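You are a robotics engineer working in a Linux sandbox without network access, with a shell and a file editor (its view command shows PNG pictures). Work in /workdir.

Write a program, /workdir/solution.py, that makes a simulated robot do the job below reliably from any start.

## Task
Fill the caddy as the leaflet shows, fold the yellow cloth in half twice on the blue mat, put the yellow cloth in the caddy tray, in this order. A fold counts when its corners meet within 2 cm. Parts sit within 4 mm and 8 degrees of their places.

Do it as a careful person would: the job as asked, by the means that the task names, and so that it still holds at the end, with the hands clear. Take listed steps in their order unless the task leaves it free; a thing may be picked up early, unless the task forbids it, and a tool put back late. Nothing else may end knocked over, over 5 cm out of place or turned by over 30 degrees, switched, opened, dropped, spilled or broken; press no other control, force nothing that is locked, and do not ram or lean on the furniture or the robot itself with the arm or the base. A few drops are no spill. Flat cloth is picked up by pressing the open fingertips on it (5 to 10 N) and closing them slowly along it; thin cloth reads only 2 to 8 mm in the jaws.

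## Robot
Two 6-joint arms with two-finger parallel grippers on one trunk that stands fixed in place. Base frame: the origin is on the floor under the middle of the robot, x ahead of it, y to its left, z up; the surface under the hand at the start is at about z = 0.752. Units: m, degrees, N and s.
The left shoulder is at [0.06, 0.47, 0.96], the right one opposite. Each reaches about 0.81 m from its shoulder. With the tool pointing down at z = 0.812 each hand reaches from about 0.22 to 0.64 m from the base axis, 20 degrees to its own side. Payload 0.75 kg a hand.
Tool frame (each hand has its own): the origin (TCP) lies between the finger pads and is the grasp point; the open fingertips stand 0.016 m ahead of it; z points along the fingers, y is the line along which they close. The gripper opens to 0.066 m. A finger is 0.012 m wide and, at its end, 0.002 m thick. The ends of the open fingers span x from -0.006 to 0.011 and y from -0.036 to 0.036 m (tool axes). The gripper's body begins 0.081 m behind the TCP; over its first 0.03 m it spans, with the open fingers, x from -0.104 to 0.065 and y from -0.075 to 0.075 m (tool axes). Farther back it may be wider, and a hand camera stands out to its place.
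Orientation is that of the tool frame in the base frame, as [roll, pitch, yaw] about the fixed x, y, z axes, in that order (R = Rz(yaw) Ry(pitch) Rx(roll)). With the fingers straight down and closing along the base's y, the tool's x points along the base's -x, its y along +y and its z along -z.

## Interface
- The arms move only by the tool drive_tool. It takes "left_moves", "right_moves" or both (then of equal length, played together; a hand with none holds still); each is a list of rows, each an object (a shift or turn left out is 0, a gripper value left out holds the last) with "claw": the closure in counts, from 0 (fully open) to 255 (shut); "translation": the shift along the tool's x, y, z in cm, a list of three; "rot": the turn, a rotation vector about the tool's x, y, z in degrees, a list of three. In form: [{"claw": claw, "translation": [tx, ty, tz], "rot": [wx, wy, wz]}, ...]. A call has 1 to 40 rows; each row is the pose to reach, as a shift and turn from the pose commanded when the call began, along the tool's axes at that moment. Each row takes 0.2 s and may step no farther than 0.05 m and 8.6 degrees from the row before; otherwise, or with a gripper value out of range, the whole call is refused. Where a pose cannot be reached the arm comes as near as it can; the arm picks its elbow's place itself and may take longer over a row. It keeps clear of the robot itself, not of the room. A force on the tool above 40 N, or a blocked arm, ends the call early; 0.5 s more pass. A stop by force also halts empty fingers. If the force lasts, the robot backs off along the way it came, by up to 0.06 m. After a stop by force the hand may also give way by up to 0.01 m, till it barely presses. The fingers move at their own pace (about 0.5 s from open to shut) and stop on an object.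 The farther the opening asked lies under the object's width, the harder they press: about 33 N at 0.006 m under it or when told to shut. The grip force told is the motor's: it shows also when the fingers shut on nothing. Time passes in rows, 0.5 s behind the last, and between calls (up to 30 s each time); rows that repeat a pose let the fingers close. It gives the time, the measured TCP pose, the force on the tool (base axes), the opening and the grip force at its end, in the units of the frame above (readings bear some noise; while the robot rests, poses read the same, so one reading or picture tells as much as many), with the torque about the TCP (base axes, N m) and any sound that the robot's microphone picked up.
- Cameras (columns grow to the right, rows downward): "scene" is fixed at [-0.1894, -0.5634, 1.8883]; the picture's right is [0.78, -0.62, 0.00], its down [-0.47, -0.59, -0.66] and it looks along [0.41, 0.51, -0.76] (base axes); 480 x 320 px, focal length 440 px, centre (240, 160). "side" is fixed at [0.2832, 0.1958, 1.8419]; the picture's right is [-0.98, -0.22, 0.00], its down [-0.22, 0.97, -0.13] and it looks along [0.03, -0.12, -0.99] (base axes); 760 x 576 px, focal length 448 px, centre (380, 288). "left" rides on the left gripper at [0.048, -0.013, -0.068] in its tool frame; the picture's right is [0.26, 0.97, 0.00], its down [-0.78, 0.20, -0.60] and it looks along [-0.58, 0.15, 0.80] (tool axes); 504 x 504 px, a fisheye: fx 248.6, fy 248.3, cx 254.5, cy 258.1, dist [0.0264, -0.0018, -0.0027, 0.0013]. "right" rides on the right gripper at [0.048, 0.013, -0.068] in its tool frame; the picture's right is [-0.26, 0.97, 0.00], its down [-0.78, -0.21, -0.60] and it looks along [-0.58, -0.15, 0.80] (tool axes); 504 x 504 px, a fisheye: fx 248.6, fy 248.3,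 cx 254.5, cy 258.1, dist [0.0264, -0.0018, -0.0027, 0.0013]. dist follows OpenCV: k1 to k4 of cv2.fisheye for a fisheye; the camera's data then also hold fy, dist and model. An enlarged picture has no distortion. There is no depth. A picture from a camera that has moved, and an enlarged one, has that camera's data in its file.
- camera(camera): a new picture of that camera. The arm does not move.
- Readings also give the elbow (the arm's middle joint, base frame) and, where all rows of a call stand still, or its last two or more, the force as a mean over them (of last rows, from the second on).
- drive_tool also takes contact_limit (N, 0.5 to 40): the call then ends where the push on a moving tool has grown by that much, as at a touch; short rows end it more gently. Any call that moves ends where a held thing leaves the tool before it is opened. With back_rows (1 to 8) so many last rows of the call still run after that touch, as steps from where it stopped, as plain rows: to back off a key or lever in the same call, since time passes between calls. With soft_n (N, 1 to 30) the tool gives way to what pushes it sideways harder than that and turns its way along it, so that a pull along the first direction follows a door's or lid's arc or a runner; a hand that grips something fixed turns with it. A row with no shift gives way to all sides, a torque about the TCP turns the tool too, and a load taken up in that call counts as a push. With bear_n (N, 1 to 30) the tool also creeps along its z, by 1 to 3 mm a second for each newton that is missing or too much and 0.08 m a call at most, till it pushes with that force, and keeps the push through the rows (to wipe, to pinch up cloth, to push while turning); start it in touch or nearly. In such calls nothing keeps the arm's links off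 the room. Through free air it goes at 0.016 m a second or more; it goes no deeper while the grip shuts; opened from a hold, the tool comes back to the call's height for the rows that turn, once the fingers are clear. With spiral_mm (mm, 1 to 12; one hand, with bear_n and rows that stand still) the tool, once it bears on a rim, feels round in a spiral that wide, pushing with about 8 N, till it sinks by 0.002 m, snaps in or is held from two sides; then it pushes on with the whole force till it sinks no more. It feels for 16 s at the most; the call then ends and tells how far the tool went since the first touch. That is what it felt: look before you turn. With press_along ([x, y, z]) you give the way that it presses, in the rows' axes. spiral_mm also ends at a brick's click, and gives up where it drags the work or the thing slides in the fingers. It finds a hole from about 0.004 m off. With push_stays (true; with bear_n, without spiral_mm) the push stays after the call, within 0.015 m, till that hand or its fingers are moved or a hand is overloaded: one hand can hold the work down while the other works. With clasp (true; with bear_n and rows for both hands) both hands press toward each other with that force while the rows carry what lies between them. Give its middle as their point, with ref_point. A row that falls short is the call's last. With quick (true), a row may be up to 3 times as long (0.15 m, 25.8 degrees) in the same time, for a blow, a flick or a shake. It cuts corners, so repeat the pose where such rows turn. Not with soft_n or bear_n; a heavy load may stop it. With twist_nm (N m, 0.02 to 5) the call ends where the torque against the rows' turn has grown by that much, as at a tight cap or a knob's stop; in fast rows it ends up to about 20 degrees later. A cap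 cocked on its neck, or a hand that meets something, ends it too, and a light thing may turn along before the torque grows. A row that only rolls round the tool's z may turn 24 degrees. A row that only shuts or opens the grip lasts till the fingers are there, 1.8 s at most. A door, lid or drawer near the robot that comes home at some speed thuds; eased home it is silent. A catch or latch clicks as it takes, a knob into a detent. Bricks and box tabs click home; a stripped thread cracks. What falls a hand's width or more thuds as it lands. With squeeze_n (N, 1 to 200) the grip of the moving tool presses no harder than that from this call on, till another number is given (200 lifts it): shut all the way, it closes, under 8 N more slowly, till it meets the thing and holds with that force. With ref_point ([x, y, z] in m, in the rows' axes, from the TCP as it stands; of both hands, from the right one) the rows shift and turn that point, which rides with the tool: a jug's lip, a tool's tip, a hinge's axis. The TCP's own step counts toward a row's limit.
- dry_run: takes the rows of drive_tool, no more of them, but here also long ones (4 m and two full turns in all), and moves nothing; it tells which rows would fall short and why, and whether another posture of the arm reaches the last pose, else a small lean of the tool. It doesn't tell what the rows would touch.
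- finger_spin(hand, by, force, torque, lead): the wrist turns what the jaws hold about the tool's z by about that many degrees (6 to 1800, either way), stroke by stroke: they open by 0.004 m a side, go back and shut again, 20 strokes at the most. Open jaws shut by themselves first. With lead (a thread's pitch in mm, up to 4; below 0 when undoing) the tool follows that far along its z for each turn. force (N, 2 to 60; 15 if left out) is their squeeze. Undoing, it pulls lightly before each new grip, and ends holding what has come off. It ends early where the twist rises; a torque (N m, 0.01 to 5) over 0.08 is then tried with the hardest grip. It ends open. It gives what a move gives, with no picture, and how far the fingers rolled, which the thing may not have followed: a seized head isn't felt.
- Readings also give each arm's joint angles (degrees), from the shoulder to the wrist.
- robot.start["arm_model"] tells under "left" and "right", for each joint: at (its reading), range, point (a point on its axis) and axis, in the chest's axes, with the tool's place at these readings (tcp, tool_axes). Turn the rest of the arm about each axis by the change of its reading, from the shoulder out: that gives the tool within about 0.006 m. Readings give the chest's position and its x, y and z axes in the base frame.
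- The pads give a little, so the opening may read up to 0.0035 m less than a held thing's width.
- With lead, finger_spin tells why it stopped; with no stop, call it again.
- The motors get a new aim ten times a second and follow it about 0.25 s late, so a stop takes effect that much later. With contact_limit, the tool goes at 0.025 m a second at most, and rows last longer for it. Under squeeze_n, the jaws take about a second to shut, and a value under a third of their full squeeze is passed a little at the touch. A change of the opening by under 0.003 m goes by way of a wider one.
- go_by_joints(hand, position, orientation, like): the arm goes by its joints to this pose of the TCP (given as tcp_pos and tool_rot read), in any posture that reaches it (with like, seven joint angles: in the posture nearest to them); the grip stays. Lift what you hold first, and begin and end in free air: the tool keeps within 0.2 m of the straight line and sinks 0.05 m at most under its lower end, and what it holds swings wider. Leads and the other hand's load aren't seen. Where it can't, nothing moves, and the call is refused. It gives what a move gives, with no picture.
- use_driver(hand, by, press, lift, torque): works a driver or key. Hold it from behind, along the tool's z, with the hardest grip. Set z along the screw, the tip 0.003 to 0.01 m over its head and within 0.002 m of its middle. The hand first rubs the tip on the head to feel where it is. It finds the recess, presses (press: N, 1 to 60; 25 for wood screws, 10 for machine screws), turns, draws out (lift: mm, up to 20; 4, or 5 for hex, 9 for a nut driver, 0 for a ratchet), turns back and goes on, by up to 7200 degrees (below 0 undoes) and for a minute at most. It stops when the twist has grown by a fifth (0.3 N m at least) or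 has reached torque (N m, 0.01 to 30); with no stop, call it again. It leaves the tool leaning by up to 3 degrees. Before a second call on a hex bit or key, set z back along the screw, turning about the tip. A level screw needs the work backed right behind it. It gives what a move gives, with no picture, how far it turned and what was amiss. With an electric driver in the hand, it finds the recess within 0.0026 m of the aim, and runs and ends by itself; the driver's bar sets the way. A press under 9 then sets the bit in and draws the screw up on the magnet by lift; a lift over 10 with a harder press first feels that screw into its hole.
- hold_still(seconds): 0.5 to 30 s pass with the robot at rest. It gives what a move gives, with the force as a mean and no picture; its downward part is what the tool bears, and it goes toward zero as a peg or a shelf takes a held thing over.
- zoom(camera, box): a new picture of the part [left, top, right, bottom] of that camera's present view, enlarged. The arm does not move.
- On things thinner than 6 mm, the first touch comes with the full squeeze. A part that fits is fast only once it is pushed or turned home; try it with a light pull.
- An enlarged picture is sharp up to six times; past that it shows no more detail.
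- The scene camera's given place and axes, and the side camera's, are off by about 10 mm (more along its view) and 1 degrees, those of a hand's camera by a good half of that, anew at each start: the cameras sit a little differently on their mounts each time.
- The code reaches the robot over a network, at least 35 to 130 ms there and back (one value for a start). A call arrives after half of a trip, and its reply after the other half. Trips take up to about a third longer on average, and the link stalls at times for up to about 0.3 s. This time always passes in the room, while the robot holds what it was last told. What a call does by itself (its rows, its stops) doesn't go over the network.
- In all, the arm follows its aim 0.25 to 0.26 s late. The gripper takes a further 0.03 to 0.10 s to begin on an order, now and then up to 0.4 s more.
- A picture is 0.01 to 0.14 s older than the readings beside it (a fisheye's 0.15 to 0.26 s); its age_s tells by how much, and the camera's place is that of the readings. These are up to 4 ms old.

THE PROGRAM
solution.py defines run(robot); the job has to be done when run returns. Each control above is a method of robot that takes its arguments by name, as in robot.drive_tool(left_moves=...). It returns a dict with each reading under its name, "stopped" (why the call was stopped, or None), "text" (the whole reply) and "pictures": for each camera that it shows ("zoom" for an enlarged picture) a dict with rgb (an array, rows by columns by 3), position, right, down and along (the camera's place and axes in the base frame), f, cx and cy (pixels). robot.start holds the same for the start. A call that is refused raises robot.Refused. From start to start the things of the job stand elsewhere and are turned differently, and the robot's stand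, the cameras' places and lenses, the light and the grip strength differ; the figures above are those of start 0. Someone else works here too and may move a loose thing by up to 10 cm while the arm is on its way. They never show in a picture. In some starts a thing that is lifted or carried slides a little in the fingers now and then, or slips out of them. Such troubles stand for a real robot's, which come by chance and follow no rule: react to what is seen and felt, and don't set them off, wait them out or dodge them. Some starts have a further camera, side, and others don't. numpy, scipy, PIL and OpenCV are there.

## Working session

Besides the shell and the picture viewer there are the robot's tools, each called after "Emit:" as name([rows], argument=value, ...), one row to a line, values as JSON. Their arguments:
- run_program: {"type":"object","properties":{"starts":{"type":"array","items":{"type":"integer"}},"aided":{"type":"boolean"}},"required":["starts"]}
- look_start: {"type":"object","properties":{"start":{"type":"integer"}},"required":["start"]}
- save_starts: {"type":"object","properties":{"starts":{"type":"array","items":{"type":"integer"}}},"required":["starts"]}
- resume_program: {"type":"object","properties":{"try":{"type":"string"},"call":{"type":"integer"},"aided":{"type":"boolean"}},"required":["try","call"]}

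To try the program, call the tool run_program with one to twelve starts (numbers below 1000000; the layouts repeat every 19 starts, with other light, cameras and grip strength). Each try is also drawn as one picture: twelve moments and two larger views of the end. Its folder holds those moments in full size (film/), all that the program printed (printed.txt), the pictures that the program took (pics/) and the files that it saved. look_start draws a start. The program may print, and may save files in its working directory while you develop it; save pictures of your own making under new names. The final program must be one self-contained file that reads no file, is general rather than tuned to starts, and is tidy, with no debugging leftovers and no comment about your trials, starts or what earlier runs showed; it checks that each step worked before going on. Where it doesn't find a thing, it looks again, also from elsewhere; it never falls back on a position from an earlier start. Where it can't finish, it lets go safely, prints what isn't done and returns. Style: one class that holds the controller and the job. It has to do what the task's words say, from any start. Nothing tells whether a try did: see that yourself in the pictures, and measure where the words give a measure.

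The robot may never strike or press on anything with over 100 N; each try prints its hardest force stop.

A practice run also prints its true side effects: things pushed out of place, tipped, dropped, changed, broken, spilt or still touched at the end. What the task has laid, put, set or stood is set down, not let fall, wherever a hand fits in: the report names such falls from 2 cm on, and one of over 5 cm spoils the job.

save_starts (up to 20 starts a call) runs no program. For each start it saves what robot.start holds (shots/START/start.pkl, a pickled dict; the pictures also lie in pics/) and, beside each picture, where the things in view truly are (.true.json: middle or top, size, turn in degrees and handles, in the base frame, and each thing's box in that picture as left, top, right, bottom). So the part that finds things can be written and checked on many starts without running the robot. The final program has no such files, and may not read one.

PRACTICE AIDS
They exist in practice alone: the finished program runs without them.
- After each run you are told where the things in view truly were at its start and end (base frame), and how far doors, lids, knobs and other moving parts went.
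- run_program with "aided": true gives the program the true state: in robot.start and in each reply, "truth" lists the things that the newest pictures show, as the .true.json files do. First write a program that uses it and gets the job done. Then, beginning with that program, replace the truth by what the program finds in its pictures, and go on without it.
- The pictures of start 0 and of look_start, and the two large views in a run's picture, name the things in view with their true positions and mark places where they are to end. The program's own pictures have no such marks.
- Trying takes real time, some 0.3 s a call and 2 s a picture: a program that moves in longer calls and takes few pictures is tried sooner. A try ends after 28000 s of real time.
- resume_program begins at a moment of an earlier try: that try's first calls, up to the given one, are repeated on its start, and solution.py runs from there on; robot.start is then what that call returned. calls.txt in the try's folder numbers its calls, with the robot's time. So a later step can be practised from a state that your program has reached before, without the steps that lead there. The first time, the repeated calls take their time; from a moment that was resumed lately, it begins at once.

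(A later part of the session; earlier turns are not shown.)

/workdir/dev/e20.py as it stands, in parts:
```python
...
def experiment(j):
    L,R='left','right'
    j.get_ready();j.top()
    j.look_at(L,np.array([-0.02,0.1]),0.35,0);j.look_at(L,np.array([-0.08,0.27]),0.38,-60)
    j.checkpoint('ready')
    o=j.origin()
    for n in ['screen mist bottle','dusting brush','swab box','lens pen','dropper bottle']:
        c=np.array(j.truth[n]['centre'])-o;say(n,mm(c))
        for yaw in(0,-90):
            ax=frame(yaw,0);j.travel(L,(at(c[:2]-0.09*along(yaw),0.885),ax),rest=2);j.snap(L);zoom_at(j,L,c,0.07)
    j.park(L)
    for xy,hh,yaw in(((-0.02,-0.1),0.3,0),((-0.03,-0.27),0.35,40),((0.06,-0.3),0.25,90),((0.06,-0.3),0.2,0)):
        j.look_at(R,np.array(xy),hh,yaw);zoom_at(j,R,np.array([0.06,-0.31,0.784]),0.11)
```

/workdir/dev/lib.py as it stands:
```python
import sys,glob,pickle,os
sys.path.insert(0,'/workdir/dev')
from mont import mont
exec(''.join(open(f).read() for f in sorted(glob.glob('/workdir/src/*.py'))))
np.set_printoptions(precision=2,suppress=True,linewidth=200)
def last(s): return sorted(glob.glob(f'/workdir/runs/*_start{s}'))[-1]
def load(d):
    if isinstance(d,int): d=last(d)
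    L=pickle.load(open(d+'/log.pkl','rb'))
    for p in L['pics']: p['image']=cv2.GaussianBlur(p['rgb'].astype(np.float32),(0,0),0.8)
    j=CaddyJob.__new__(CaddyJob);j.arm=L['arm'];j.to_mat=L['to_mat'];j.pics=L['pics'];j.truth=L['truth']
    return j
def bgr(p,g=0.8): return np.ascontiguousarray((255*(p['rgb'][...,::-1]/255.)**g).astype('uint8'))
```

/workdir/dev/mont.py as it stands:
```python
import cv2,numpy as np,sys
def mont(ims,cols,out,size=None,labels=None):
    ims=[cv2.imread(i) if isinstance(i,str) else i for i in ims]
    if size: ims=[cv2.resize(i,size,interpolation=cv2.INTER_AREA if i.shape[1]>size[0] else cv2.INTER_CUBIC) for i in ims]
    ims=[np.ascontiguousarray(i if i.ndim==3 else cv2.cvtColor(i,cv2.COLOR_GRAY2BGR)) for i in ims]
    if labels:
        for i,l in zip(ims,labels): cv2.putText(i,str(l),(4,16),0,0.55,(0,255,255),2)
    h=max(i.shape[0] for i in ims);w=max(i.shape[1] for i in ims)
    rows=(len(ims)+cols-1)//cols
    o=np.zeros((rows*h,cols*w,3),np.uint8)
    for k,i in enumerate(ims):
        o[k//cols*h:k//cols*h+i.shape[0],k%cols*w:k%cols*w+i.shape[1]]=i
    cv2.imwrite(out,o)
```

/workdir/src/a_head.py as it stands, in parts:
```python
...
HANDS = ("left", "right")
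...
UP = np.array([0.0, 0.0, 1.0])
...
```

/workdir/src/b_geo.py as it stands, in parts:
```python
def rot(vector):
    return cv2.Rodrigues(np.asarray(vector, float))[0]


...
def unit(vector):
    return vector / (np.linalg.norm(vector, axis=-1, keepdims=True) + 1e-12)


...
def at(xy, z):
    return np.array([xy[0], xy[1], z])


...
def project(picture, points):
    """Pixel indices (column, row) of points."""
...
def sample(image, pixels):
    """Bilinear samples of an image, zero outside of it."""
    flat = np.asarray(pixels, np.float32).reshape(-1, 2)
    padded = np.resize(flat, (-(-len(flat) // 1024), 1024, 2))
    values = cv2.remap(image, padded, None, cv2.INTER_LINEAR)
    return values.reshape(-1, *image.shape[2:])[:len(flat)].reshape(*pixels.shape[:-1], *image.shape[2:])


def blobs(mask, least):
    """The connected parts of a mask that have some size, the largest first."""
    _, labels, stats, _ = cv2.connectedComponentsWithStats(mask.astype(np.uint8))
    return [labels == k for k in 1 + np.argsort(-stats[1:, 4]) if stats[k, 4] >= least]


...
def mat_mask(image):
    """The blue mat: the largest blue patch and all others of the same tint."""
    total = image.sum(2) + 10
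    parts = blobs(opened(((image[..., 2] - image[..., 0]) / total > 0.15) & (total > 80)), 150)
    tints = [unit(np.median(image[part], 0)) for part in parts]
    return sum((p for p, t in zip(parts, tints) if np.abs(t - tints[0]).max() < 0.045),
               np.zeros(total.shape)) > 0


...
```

View /workdir/v/b.png

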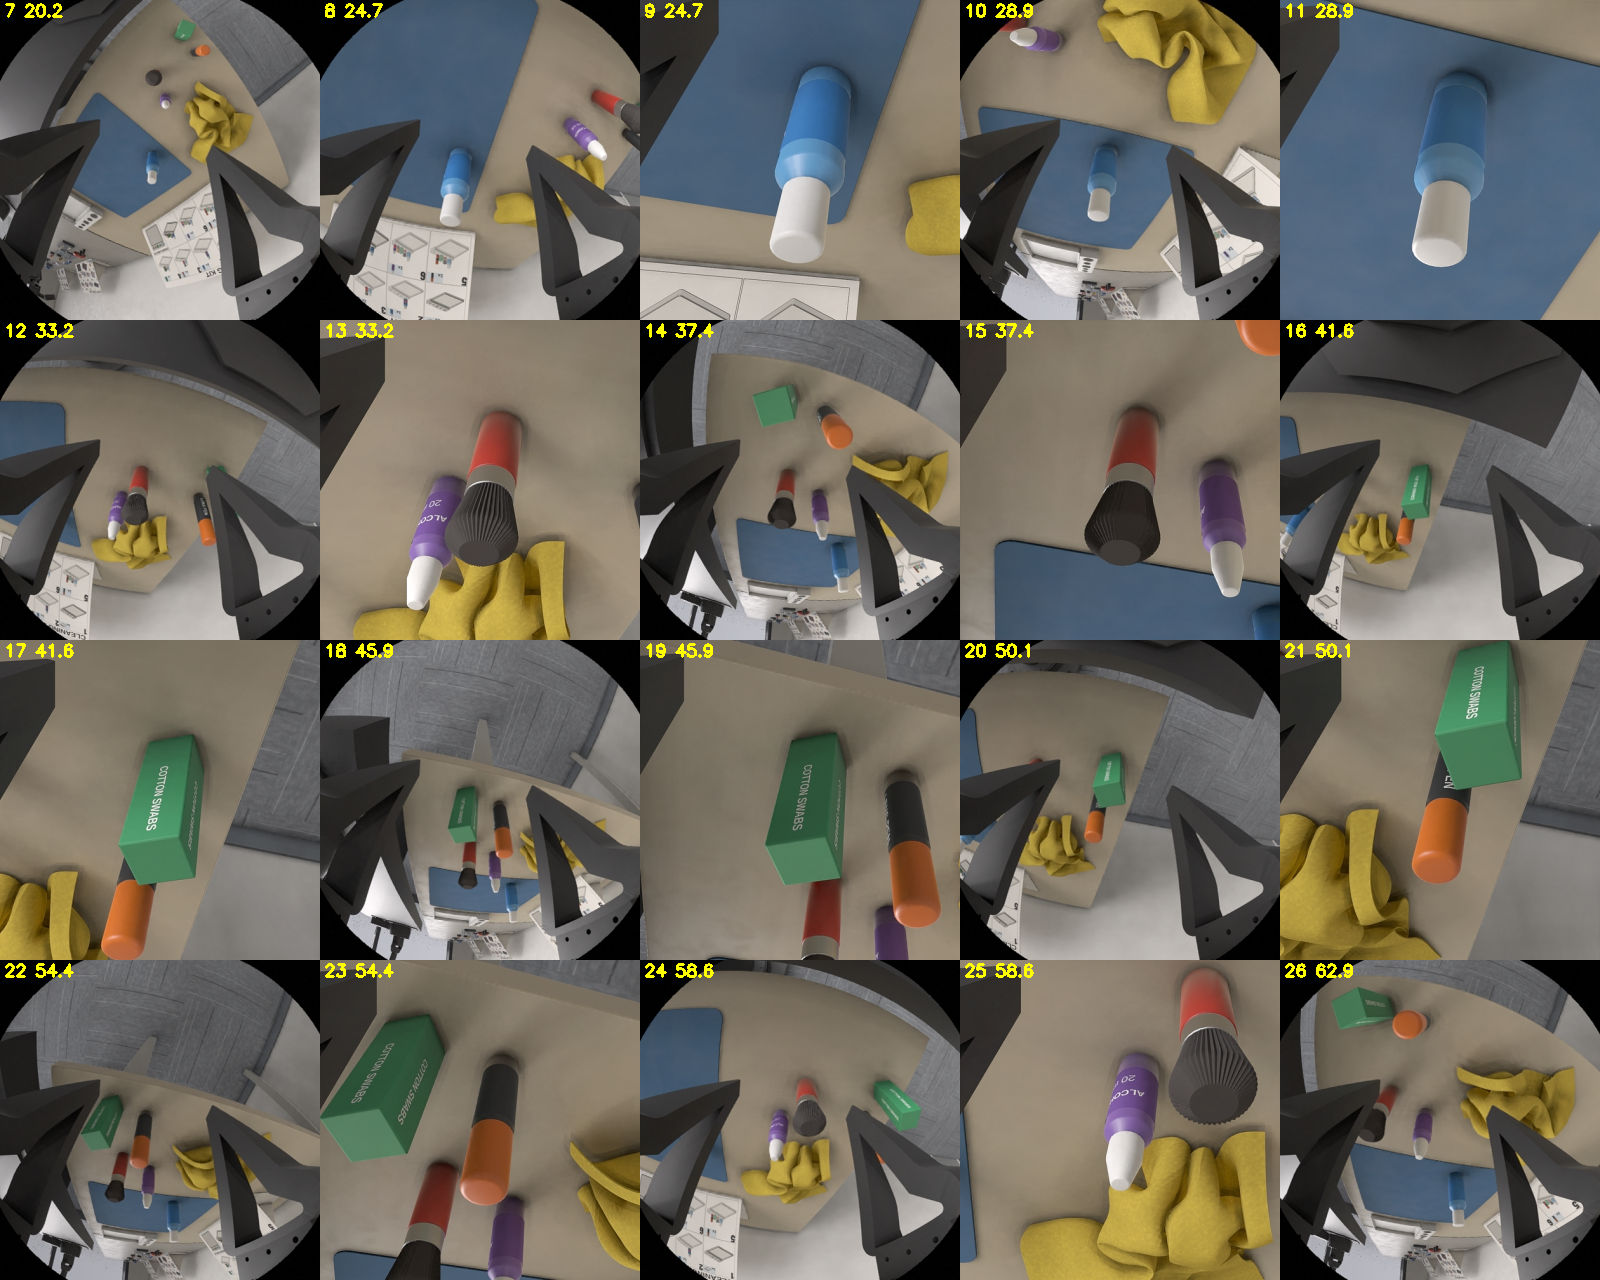

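View /workdir/v/a.png

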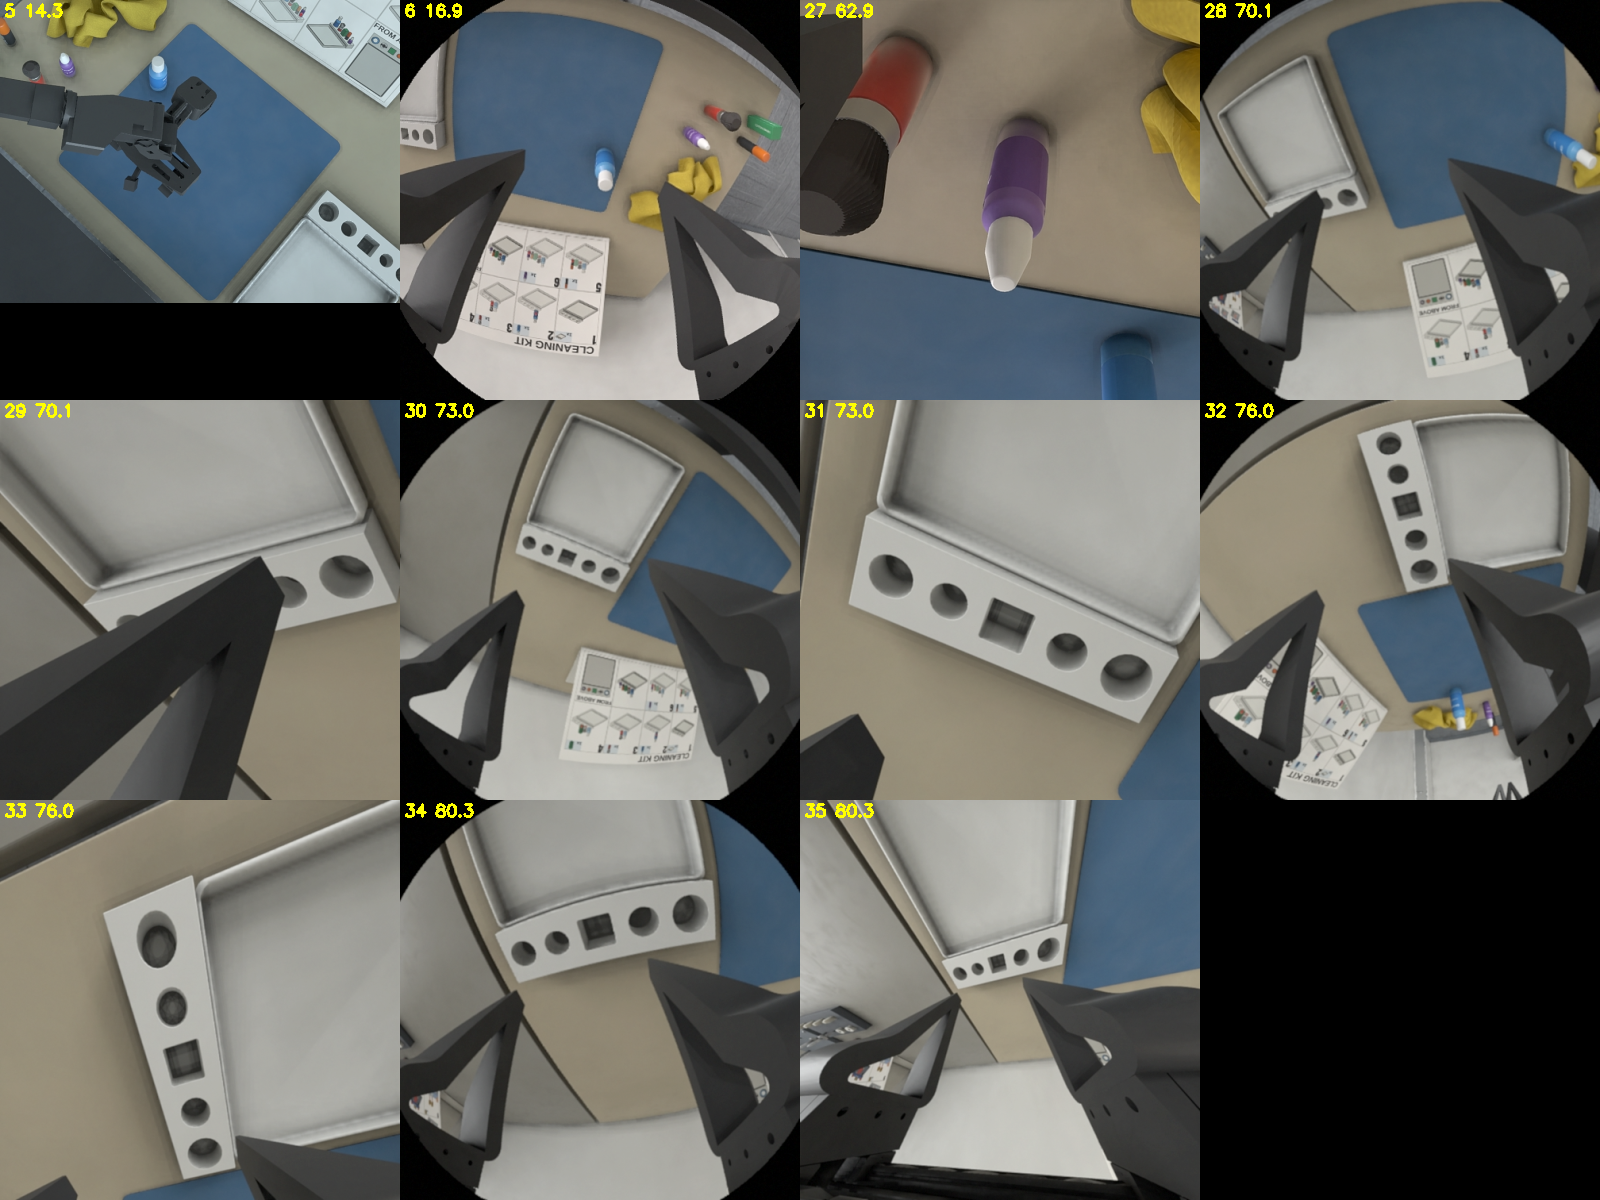

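```bash
cd /workdir; cat > dev/a8.py <<'E'
from lib import *
j=load(18);o=at(j.truth['blue mat']['top'],0)
N=['screen mist bottle','dusting brush','swab box','lens pen','dropper bottle']
ims=[]
for n,k in zip(N,[9,15,17,23,27]):
    p=j.pics[k];c=np.array(j.truth[n]['centre'])-o;z0=j.truth[n]['foot_top_z'][0]
    d=unit((c-p['eye'])[:2]);s=np.array([d[1],-d[0],0])
    U,V=np.meshgrid(np.arange(-0.025,0.025,1/6000),np.arange(0.125,-0.015,-1/6000))
    P=at(c,z0)+U[...,None]*s+V[...,None]*UP
    im=np.ascontiguousarray(sample(bgr(p,0.7),project(p,P)))
    for z in range(0,125,10):
        y=int((125-z)*6);cv2.line(im,(0,y),(25,y),(0,255,255));cv2.putText(im,str(z),(0,y-2),0,0.4,(0,255,255));cv2.line(im,(140,y),(160,y),(0,255,255))
    for x in range(-20,21,5): cv2.line(im,(150+6*x,820),(150+6*x,840),(0,255,255));cv2.line(im,(150+6*x,400),(150+6*x,406),(0,255,255))
    ims.append(im);print(n,np.degrees(np.arctan2(p['eye'][2]-c[2],np.linalg.norm((c-p['eye'])[:2]))))
mont(ims,5,'v/a.png')
ims=[]
for k in(31,33):
    p=j.pics[k]
    X,Y=np.meshgrid(np.arange(0.10,0.025,-1/7000),np.arange(-0.42,-0.2,1/7000),indexing='ij')
    im=np.ascontiguousarray(sample(bgr(p,1),project(p,np.stack([X,Y,X*0+0.784],-1))));ims.append(im)
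    g=im[...,1].astype(float);m=g<0.8*np.median(g[200:320])
    for b in blobs(m,8000):
        r,c=np.nonzero(b);print(k,(np.array([X[b].mean(),Y[b].mean(),np.ptp(X[b]),np.ptp(Y[b])])*1000))
mont(ims,1,'v/b.png')
E
cd dev; python3 a8.py 2>&1 | tail -30; cd ..; ls v | head
```

```text
screen mist bottle 45.955504022901984
dusting brush 48.93304021360656
swab box 50.37550449384267
lens pen 49.067979039966765
dropper bottle 49.616456253984325
31 [  58.72 -235.81   24.14   27.  ]
31 [  58.8  -317.43   23.71   25.86]
31 [  58.91 -277.15   16.57   21.43]
31 [  58.84 -386.51   15.43   18.86]
31 [  58.81 -352.66   12.43   17.  ]
33 [  53.29 -209.48   74.86   42.71]
33 [  62.13 -318.77   25.     23.29]
33 [  61.93 -237.97   28.57   22.57]
33 [  62.15 -278.93   22.43   19.  ]
33 [  62.36 -386.01   22.14   19.57]
33 [  62.2  -353.11   19.29   19.29]
a.png
b.png
pnp.pkl
```

```bash
cd /workdir; python3 dev/a8.py >/dev/null
```

```text
(no output)
```

View /workdir/v/a.png

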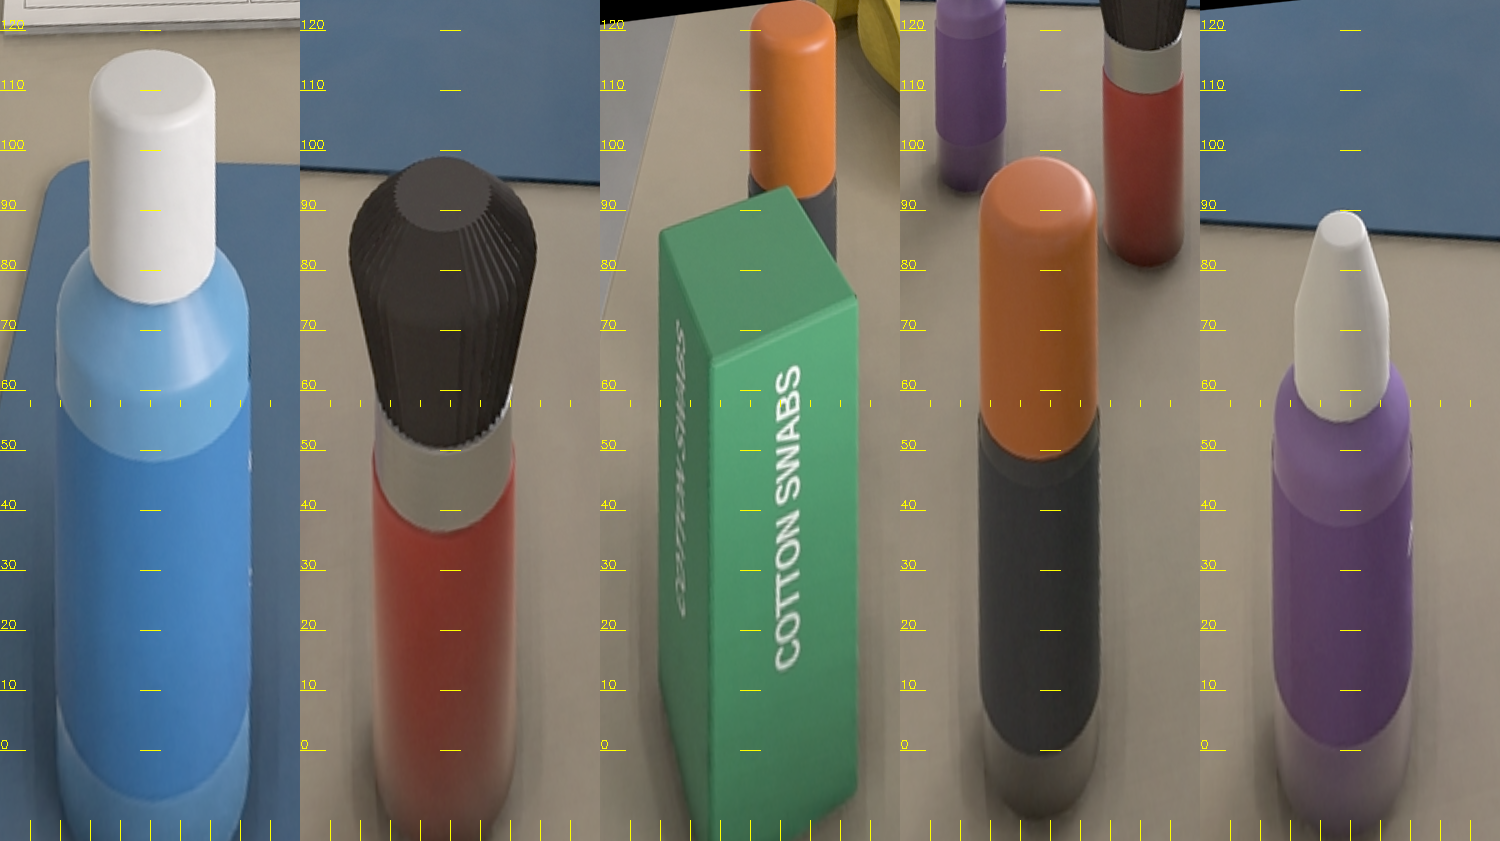

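View /workdir/v/b.png

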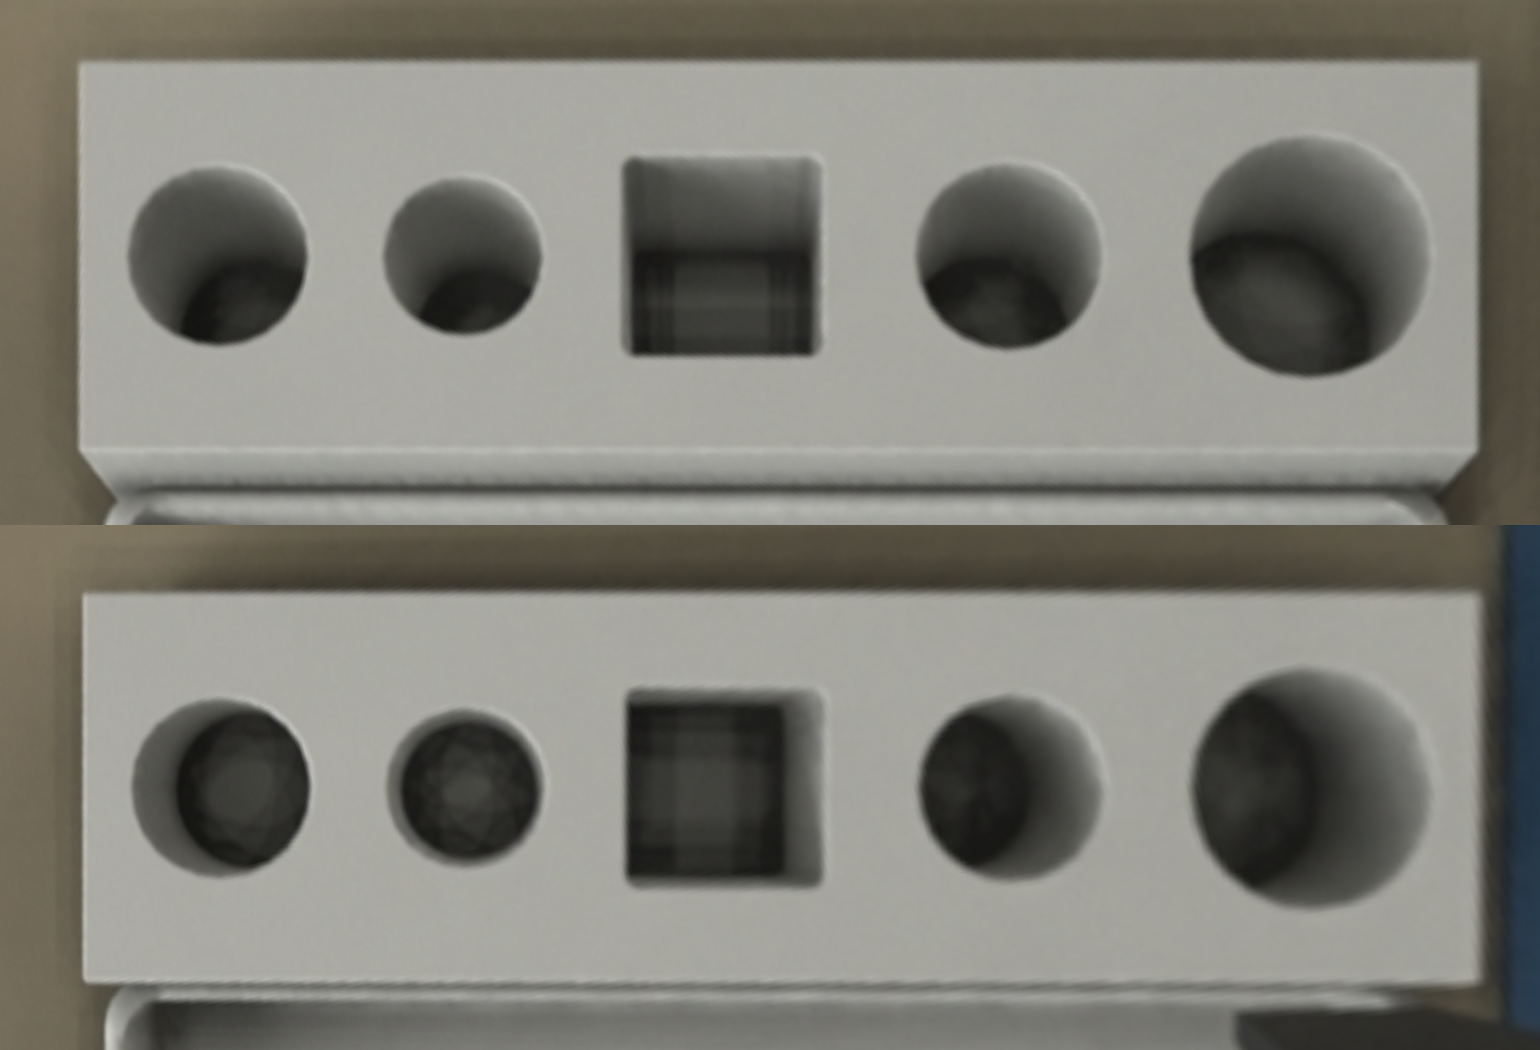

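```bash
cd /workdir
cat > dev/a9.py <<'E'
from lib import *
import json
for s in list(range(30))+[1000,1001,1002,1003]:
  S=pickle.load(open(f'shots/{s}/start.pkl','rb'))
  o=[]
  for cam in('left','right'):
    im=cv2.GaussianBlur(S['pictures'][cam]['rgb'].astype(np.float32),(0,0),0.8)
    m=mat_mask(im)
    if m.sum()<500: o.append('-');continue
    ring=(cv2.dilate(m.astype(np.uint8),np.ones((25,25)))>0)&~(cv2.dilate(m.astype(np.uint8),np.ones((9,9)))>0)&(im[...,0]>im[...,2]*1.05)&(im[...,0]>60)
    a=np.median(im[m],0);t=np.median(im[ring],0)
    o.append('%s %s %s'%(a.round(),t.round(),(t/a*[50,85,125]).round()))
  T={t['name']:t for t in json.load(open(f'shots/{s}/pics/000_side.true.json'))['things']}
  print(s,*o,T['blue mat']['top'][:2] if s<19 else '',sep=' | ')
print(np.array(S['arm_model']['left']['range']))
E
python3 dev/a9.py
```

```text
0 | [38. 56. 78.] [91. 86. 76.] [122. 131. 123.] | [ 50.  74. 103.] [113. 108.  95.] [113. 124. 116.] | [0.47, 0.04]
1 | [ 57.  83. 115.] [135. 128. 112.] [119. 130. 122.] | [50. 70. 92.] [118. 104.  86.] [117. 127. 117.] | [0.47, 0.04]
2 | [ 60.  86. 111.] [143. 133. 109.] [119. 131. 122.] | [55. 77. 98.] [127. 113.  93.] [116. 125. 118.] | [0.47, 0.04]
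3 | [42. 62. 84.] [98. 92. 80.] [117. 126. 119.] | [ 54.  80. 106.] [122. 115.  98.] [112. 123. 116.] | [0.47, 0.04]
4 | [41. 62. 81.] [105.  99.  82.] [127. 135. 126.] | [ 57.  79. 100.] [129. 116.  94.] [114. 125. 117.] | [0.47, 0.04]
5 | [ 60.  84. 106.] [135. 123. 100.] [112. 124. 119.] | [ 61.  86. 110.] [138. 126. 102.] [113. 124. 116.] | [0.47, 0.04]
6 | [48. 67. 88.] [113. 101.  85.] [118. 128. 120.] | [ 57.  85. 113.] [127. 121. 104.] [111. 122. 116.] | [0.47, 0.04]
7 | [34. 52. 69.] [88. 83. 70.] [130. 136. 127.] | [47. 73. 98.] [111. 110.  95.] [118. 128. 120.] | [0.47, 0.04]
8 | [53. 74. 94.] [127. 114.  94.] [120. 132. 125.] | [ 56.  81. 105.] [128. 120.  99.] [114. 125. 117.] | [0.47, 0.04]
9 | [ 71. 105. 135.] [149. 142. 119.] [105. 116. 110.] | [ 57.  84. 109.] [125. 118.  97.] [109. 119. 111.] | [0.47, 0.04]
10 | [38. 59. 82.] [99. 97. 86.] [131. 140. 131.] | [35. 56. 79.] [90. 89. 79.] [129. 135. 125.] | [0.47, 0.09]
11 | [ 55.  77. 100.] [120. 110.  93.] [109. 122. 116.] | [ 57.  83. 110.] [123. 117.  99.] [108. 119. 113.] | [0.42, -0.01]
12 | [ 55.  81. 105.] [128. 121. 101.] [116. 127. 121.] | [ 65.  97. 130.] [150. 145. 125.] [116. 128. 121.] | [0.47, 0.04]
13 | [ 56.  81. 103.] [124. 116.  96.] [110. 121. 116.] | [ 50.  79. 105.] [112. 113.  96.] [113. 122. 114.] | [0.47, 0.04]
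14 | [ 72. 105. 136.] [163. 157. 134.] [113. 128. 123.] | [ 62.  97. 132.] [138. 139. 121.] [112. 122. 115.] | [0.47, 0.04]
15 | [43. 64. 86.] [100.  93.  80.] [116. 124. 115.] | [ 52.  79. 106.] [118. 113.  97.] [113. 122. 115.] | [0.47, 0.04]
16 | [47. 70. 91.] [111. 106.  88.] [118. 128. 121.] | [ 57.  86. 111.] [124. 121. 100.] [110. 120. 112.] | [0.47, 0.04]
17 | [ 49.  78. 107.] [119. 121. 106.] [121. 132. 124.] | [ 51.  77. 103.] [119. 115.  96.] [117. 126. 117.] | [0.47, 0.04]
18 | [48. 69. 90.] [114. 102.  84.] [118. 126. 117.] | [49. 72. 93.] [101.  94.  77.] [104. 112. 104.] | [0.42, 0.09]
19 | [38. 57. 73.] [89. 83. 67.] [117. 124. 115.] | [48. 75. 98.] [108. 106.  88.] [112. 120. 112.] | 
20 | [50. 74. 99.] [118. 114.  99.] [119. 131. 124.] | [41. 61. 82.] [96. 90. 77.] [118. 127. 117.] | 
21 | [ 67.  98. 135.] [157. 150. 132.] [117. 130. 122.] | [ 58.  89. 126.] [131. 130. 118.] [113. 124. 117.] | 
22 | [ 56.  83. 109.] [121. 117.  98.] [109. 119. 112.] | [48. 74. 99.] [106. 104.  88.] [110. 119. 111.] | 
23 | [ 43.  72. 108.] [nan nan nan] [nan nan nan] | [41. 66. 92.] [104. 104.  92.] [127. 135. 125.] | 
24 | [ 67.  98. 124.] [147. 141. 116.] [110. 122. 116.] | [55. 80. 98.] [123. 115.  91.] [113. 123. 116.] | 
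25 | [ 60.  90. 123.] [141. 138. 121.] [117. 130. 123.] | [ 52.  76. 101.] [118. 112.  94.] [113. 124. 116.] | 
26 | [ 64.  92. 121.] [146. 137. 116.] [114. 127. 120.] | [ 62.  91. 121.] [134. 128. 109.] [108. 119. 112.] | 
27 | [47. 65. 82.] [113. 100.  82.] [120. 131. 124.] | [47. 68. 88.] [110. 101.  84.] [117. 126. 119.] | 
28 | [43. 64. 87.] [93. 89. 78.] [108. 119. 112.] | [ 49.  79. 106.] [109. 112.  96.] [112. 121. 114.] | 
29 | [51. 72. 98.] [118. 108.  95.] [116. 128. 121.] | [47. 68. 93.] [109. 100.  88.] [117. 126. 119.] | 
1000 | [ 71. 104. 134.] [157. 152. 127.] [110. 125. 119.] | [51. 76. 99.] [116. 111.  91.] [114. 124. 116.] | 
1001 | [ 59.  86. 112.] [129. 122. 104.] [109. 121. 115.] | [ 58.  83. 108.] [134. 124. 103.] [114. 126. 119.] | 
1002 | [ 54.  79. 100.] [129. 123. 101.] [120. 132. 126.] | [ 52.  78. 102.] [117. 113.  94.] [112. 123. 115.] | 
1003 | [ 58.  84. 106.] [138. 130. 106.] [119. 131. 125.] | [38. 55. 70.] [91. 83. 66.] [119. 128. 117.] | 
[[-175.  175.]
 [-104.   70.]
 [   0.    0.]
 [   2.  178.]
 [-175.  175.]
 [-105.  126.]
 [-175.  175.]]
numpy/_core/fromnumeric.py:3860: RuntimeWarning: Mean of empty slice.
  return _methods._mean(a, axis=axis, dtype=dtype,
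numpy/_core/_methods.py:136: RuntimeWarning: invalid value encountered in divide
  ret = um.true_divide(
```

```bash
cd /workdir; cat > dev/a10.py <<'E'
from lib import *
N=['screen mist bottle','dusting brush','swab box','lens pen','dropper bottle']
H={0:[(0.035,.016),(0.066,.016),(0.097,.0105),(0.112,0)],1:[(0.03,.012),(0.054,.0116),(0.075,.014),(0.093,0)],2:[(0.02,.013),(0.06,.013),(0.08,0)],3:[(0.035,.01),(0.075,.01),(0.092,0)],4:[(0.035,.0115),(0.055,.011),(0.072,.008)]}
for s in(1,18):
    j=load(s);o=at(j.truth['blue mat']['top'],0);g=None
    print([ (p['n'],int(np.median(p['image'][mat_mask(p['image'])],0)[2])) for p in j.pics if p['camera'] in HANDS and mat_mask(p['image']).sum()>3000])
    p=j.pics[3];g=np.array([55,80,105])/np.median(p['image'][mat_mask(p['image'])],0)
    for i,n in enumerate(N):
      for k in(9+4*i,11+4*i):
        p=j.pics[k];c=np.array(j.truth[n]['centre'])-o;z0=j.truth[n]['foot_top_z'][0];d=unit((p['eye']-c)*[1,1,0]);out=[]
        for z,r in H[i]:
            col=np.median(sample(p['image'],project(p,np.array([at(c,z0+z)+rot(UP*a)@d*r for a in(-1,-.5,0,.5,1)])))*g,0)
            hsv=cv2.cvtColor(np.float32([[col/255]]),cv2.COLOR_RGB2HSV)[0,0];out.append('h%3d s%.2f v%3d'%(hsv[0],hsv[1],hsv[2]*255))
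        print(s,n[:4],' | '.join(out))
E
python3 dev/a10.py
```

```text
[(1, 89), (2, 89), (3, 117), (4, 114), (6, 103), (7, 114), (8, 104), (9, 144), (10, 115), (11, 105), (12, 101), (13, 108), (14, 106), (15, 111), (16, 101), (17, 138), (18, 109), (19, 113), (20, 104), (21, 106), (22, 114), (23, 114), (24, 102), (25, 112), (26, 114), (27, 109), (28, 90), (30, 95), (31, 98), (32, 93), (33, 92), (34, 92), (35, 98)]
1 scre h213 s0.72 v114 | h208 s0.57 v141 | h171 s0.02 v157 | h 60 s0.04 v172
1 scre h207 s0.67 v 89 | h210 s0.69 v 98 | h 49 s0.08 v128 | h 61 s0.04 v148
1 dust h355 s0.67 v 93 | h210 s0.40 v 68 | h358 s0.02 v 32 | h 26 s0.09 v 43
1 dust h353 s0.65 v 84 | h214 s0.36 v 72 | h 20 s0.11 v 29 | h 27 s0.10 v 45
1 swab h142 s0.59 v 86 | h144 s0.59 v103 | h140 s0.51 v112
1 swab h138 s0.54 v 81 | h139 s0.57 v 95 | h140 s0.49 v110
1 lens h227 s0.03 v 25 | h 20 s0.82 v136 | h 19 s0.75 v157
1 lens h105 s0.06 v 27 | h 20 s0.81 v123 | h 17 s0.68 v152
1 drop h270 s0.23 v119 | h262 s0.44 v127 | h154 s0.02 v171
1 drop h269 s0.46 v 81 | h275 s0.37 v 95 | h 48 s0.07 v152
[(1, 95), (2, 95), (3, 94), (4, 93), (6, 98), (7, 95), (8, 94), (9, 98), (10, 102), (11, 107), (12, 83), (14, 99), (15, 92), (18, 104), (20, 80), (22, 89), (23, 83), (24, 86), (25, 93), (26, 92), (27, 92), (28, 87), (30, 85), (31, 88), (32, 94), (33, 80), (34, 86), (35, 104)]
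18 scre h212 s0.76 v152 | h209 s0.62 v183 | h148 s0.01 v205 | h 63 s0.03 v194
18 scre h209 s0.64 v 99 | h208 s0.59 v116 | h 45 s0.11 v154 | h 70 s0.03 v210
18 dust h  6 s0.67 v128 | h 40 s0.23 v100 | h321 s0.14 v 48 | h 24 s0.10 v 56
18 dust h  9 s0.67 v 89 | h 41 s0.24 v 90 | h 34 s0.27 v 26 | h 22 s0.11 v 48
18 swab h141 s0.57 v 93 | h145 s0.57 v138 | h139 s0.51 v121
18 swab h135 s0.52 v 64 | h139 s0.58 v 71 | h139 s0.45 v120
18 lens h139 s0.50 v112 | h 30 s0.81 v149 | h 19 s0.76 v172
18 lens h 80 s0.03 v 27 | h 22 s0.81 v107 | h 17 s0.65 v170
18 drop h268 s0.51 v112 | h267 s0.46 v141 | h 81 s0.02 v218
18 drop h285 s0.41 v 66 | h284 s0.34 v 81 | h 29 s0.13 v137
```

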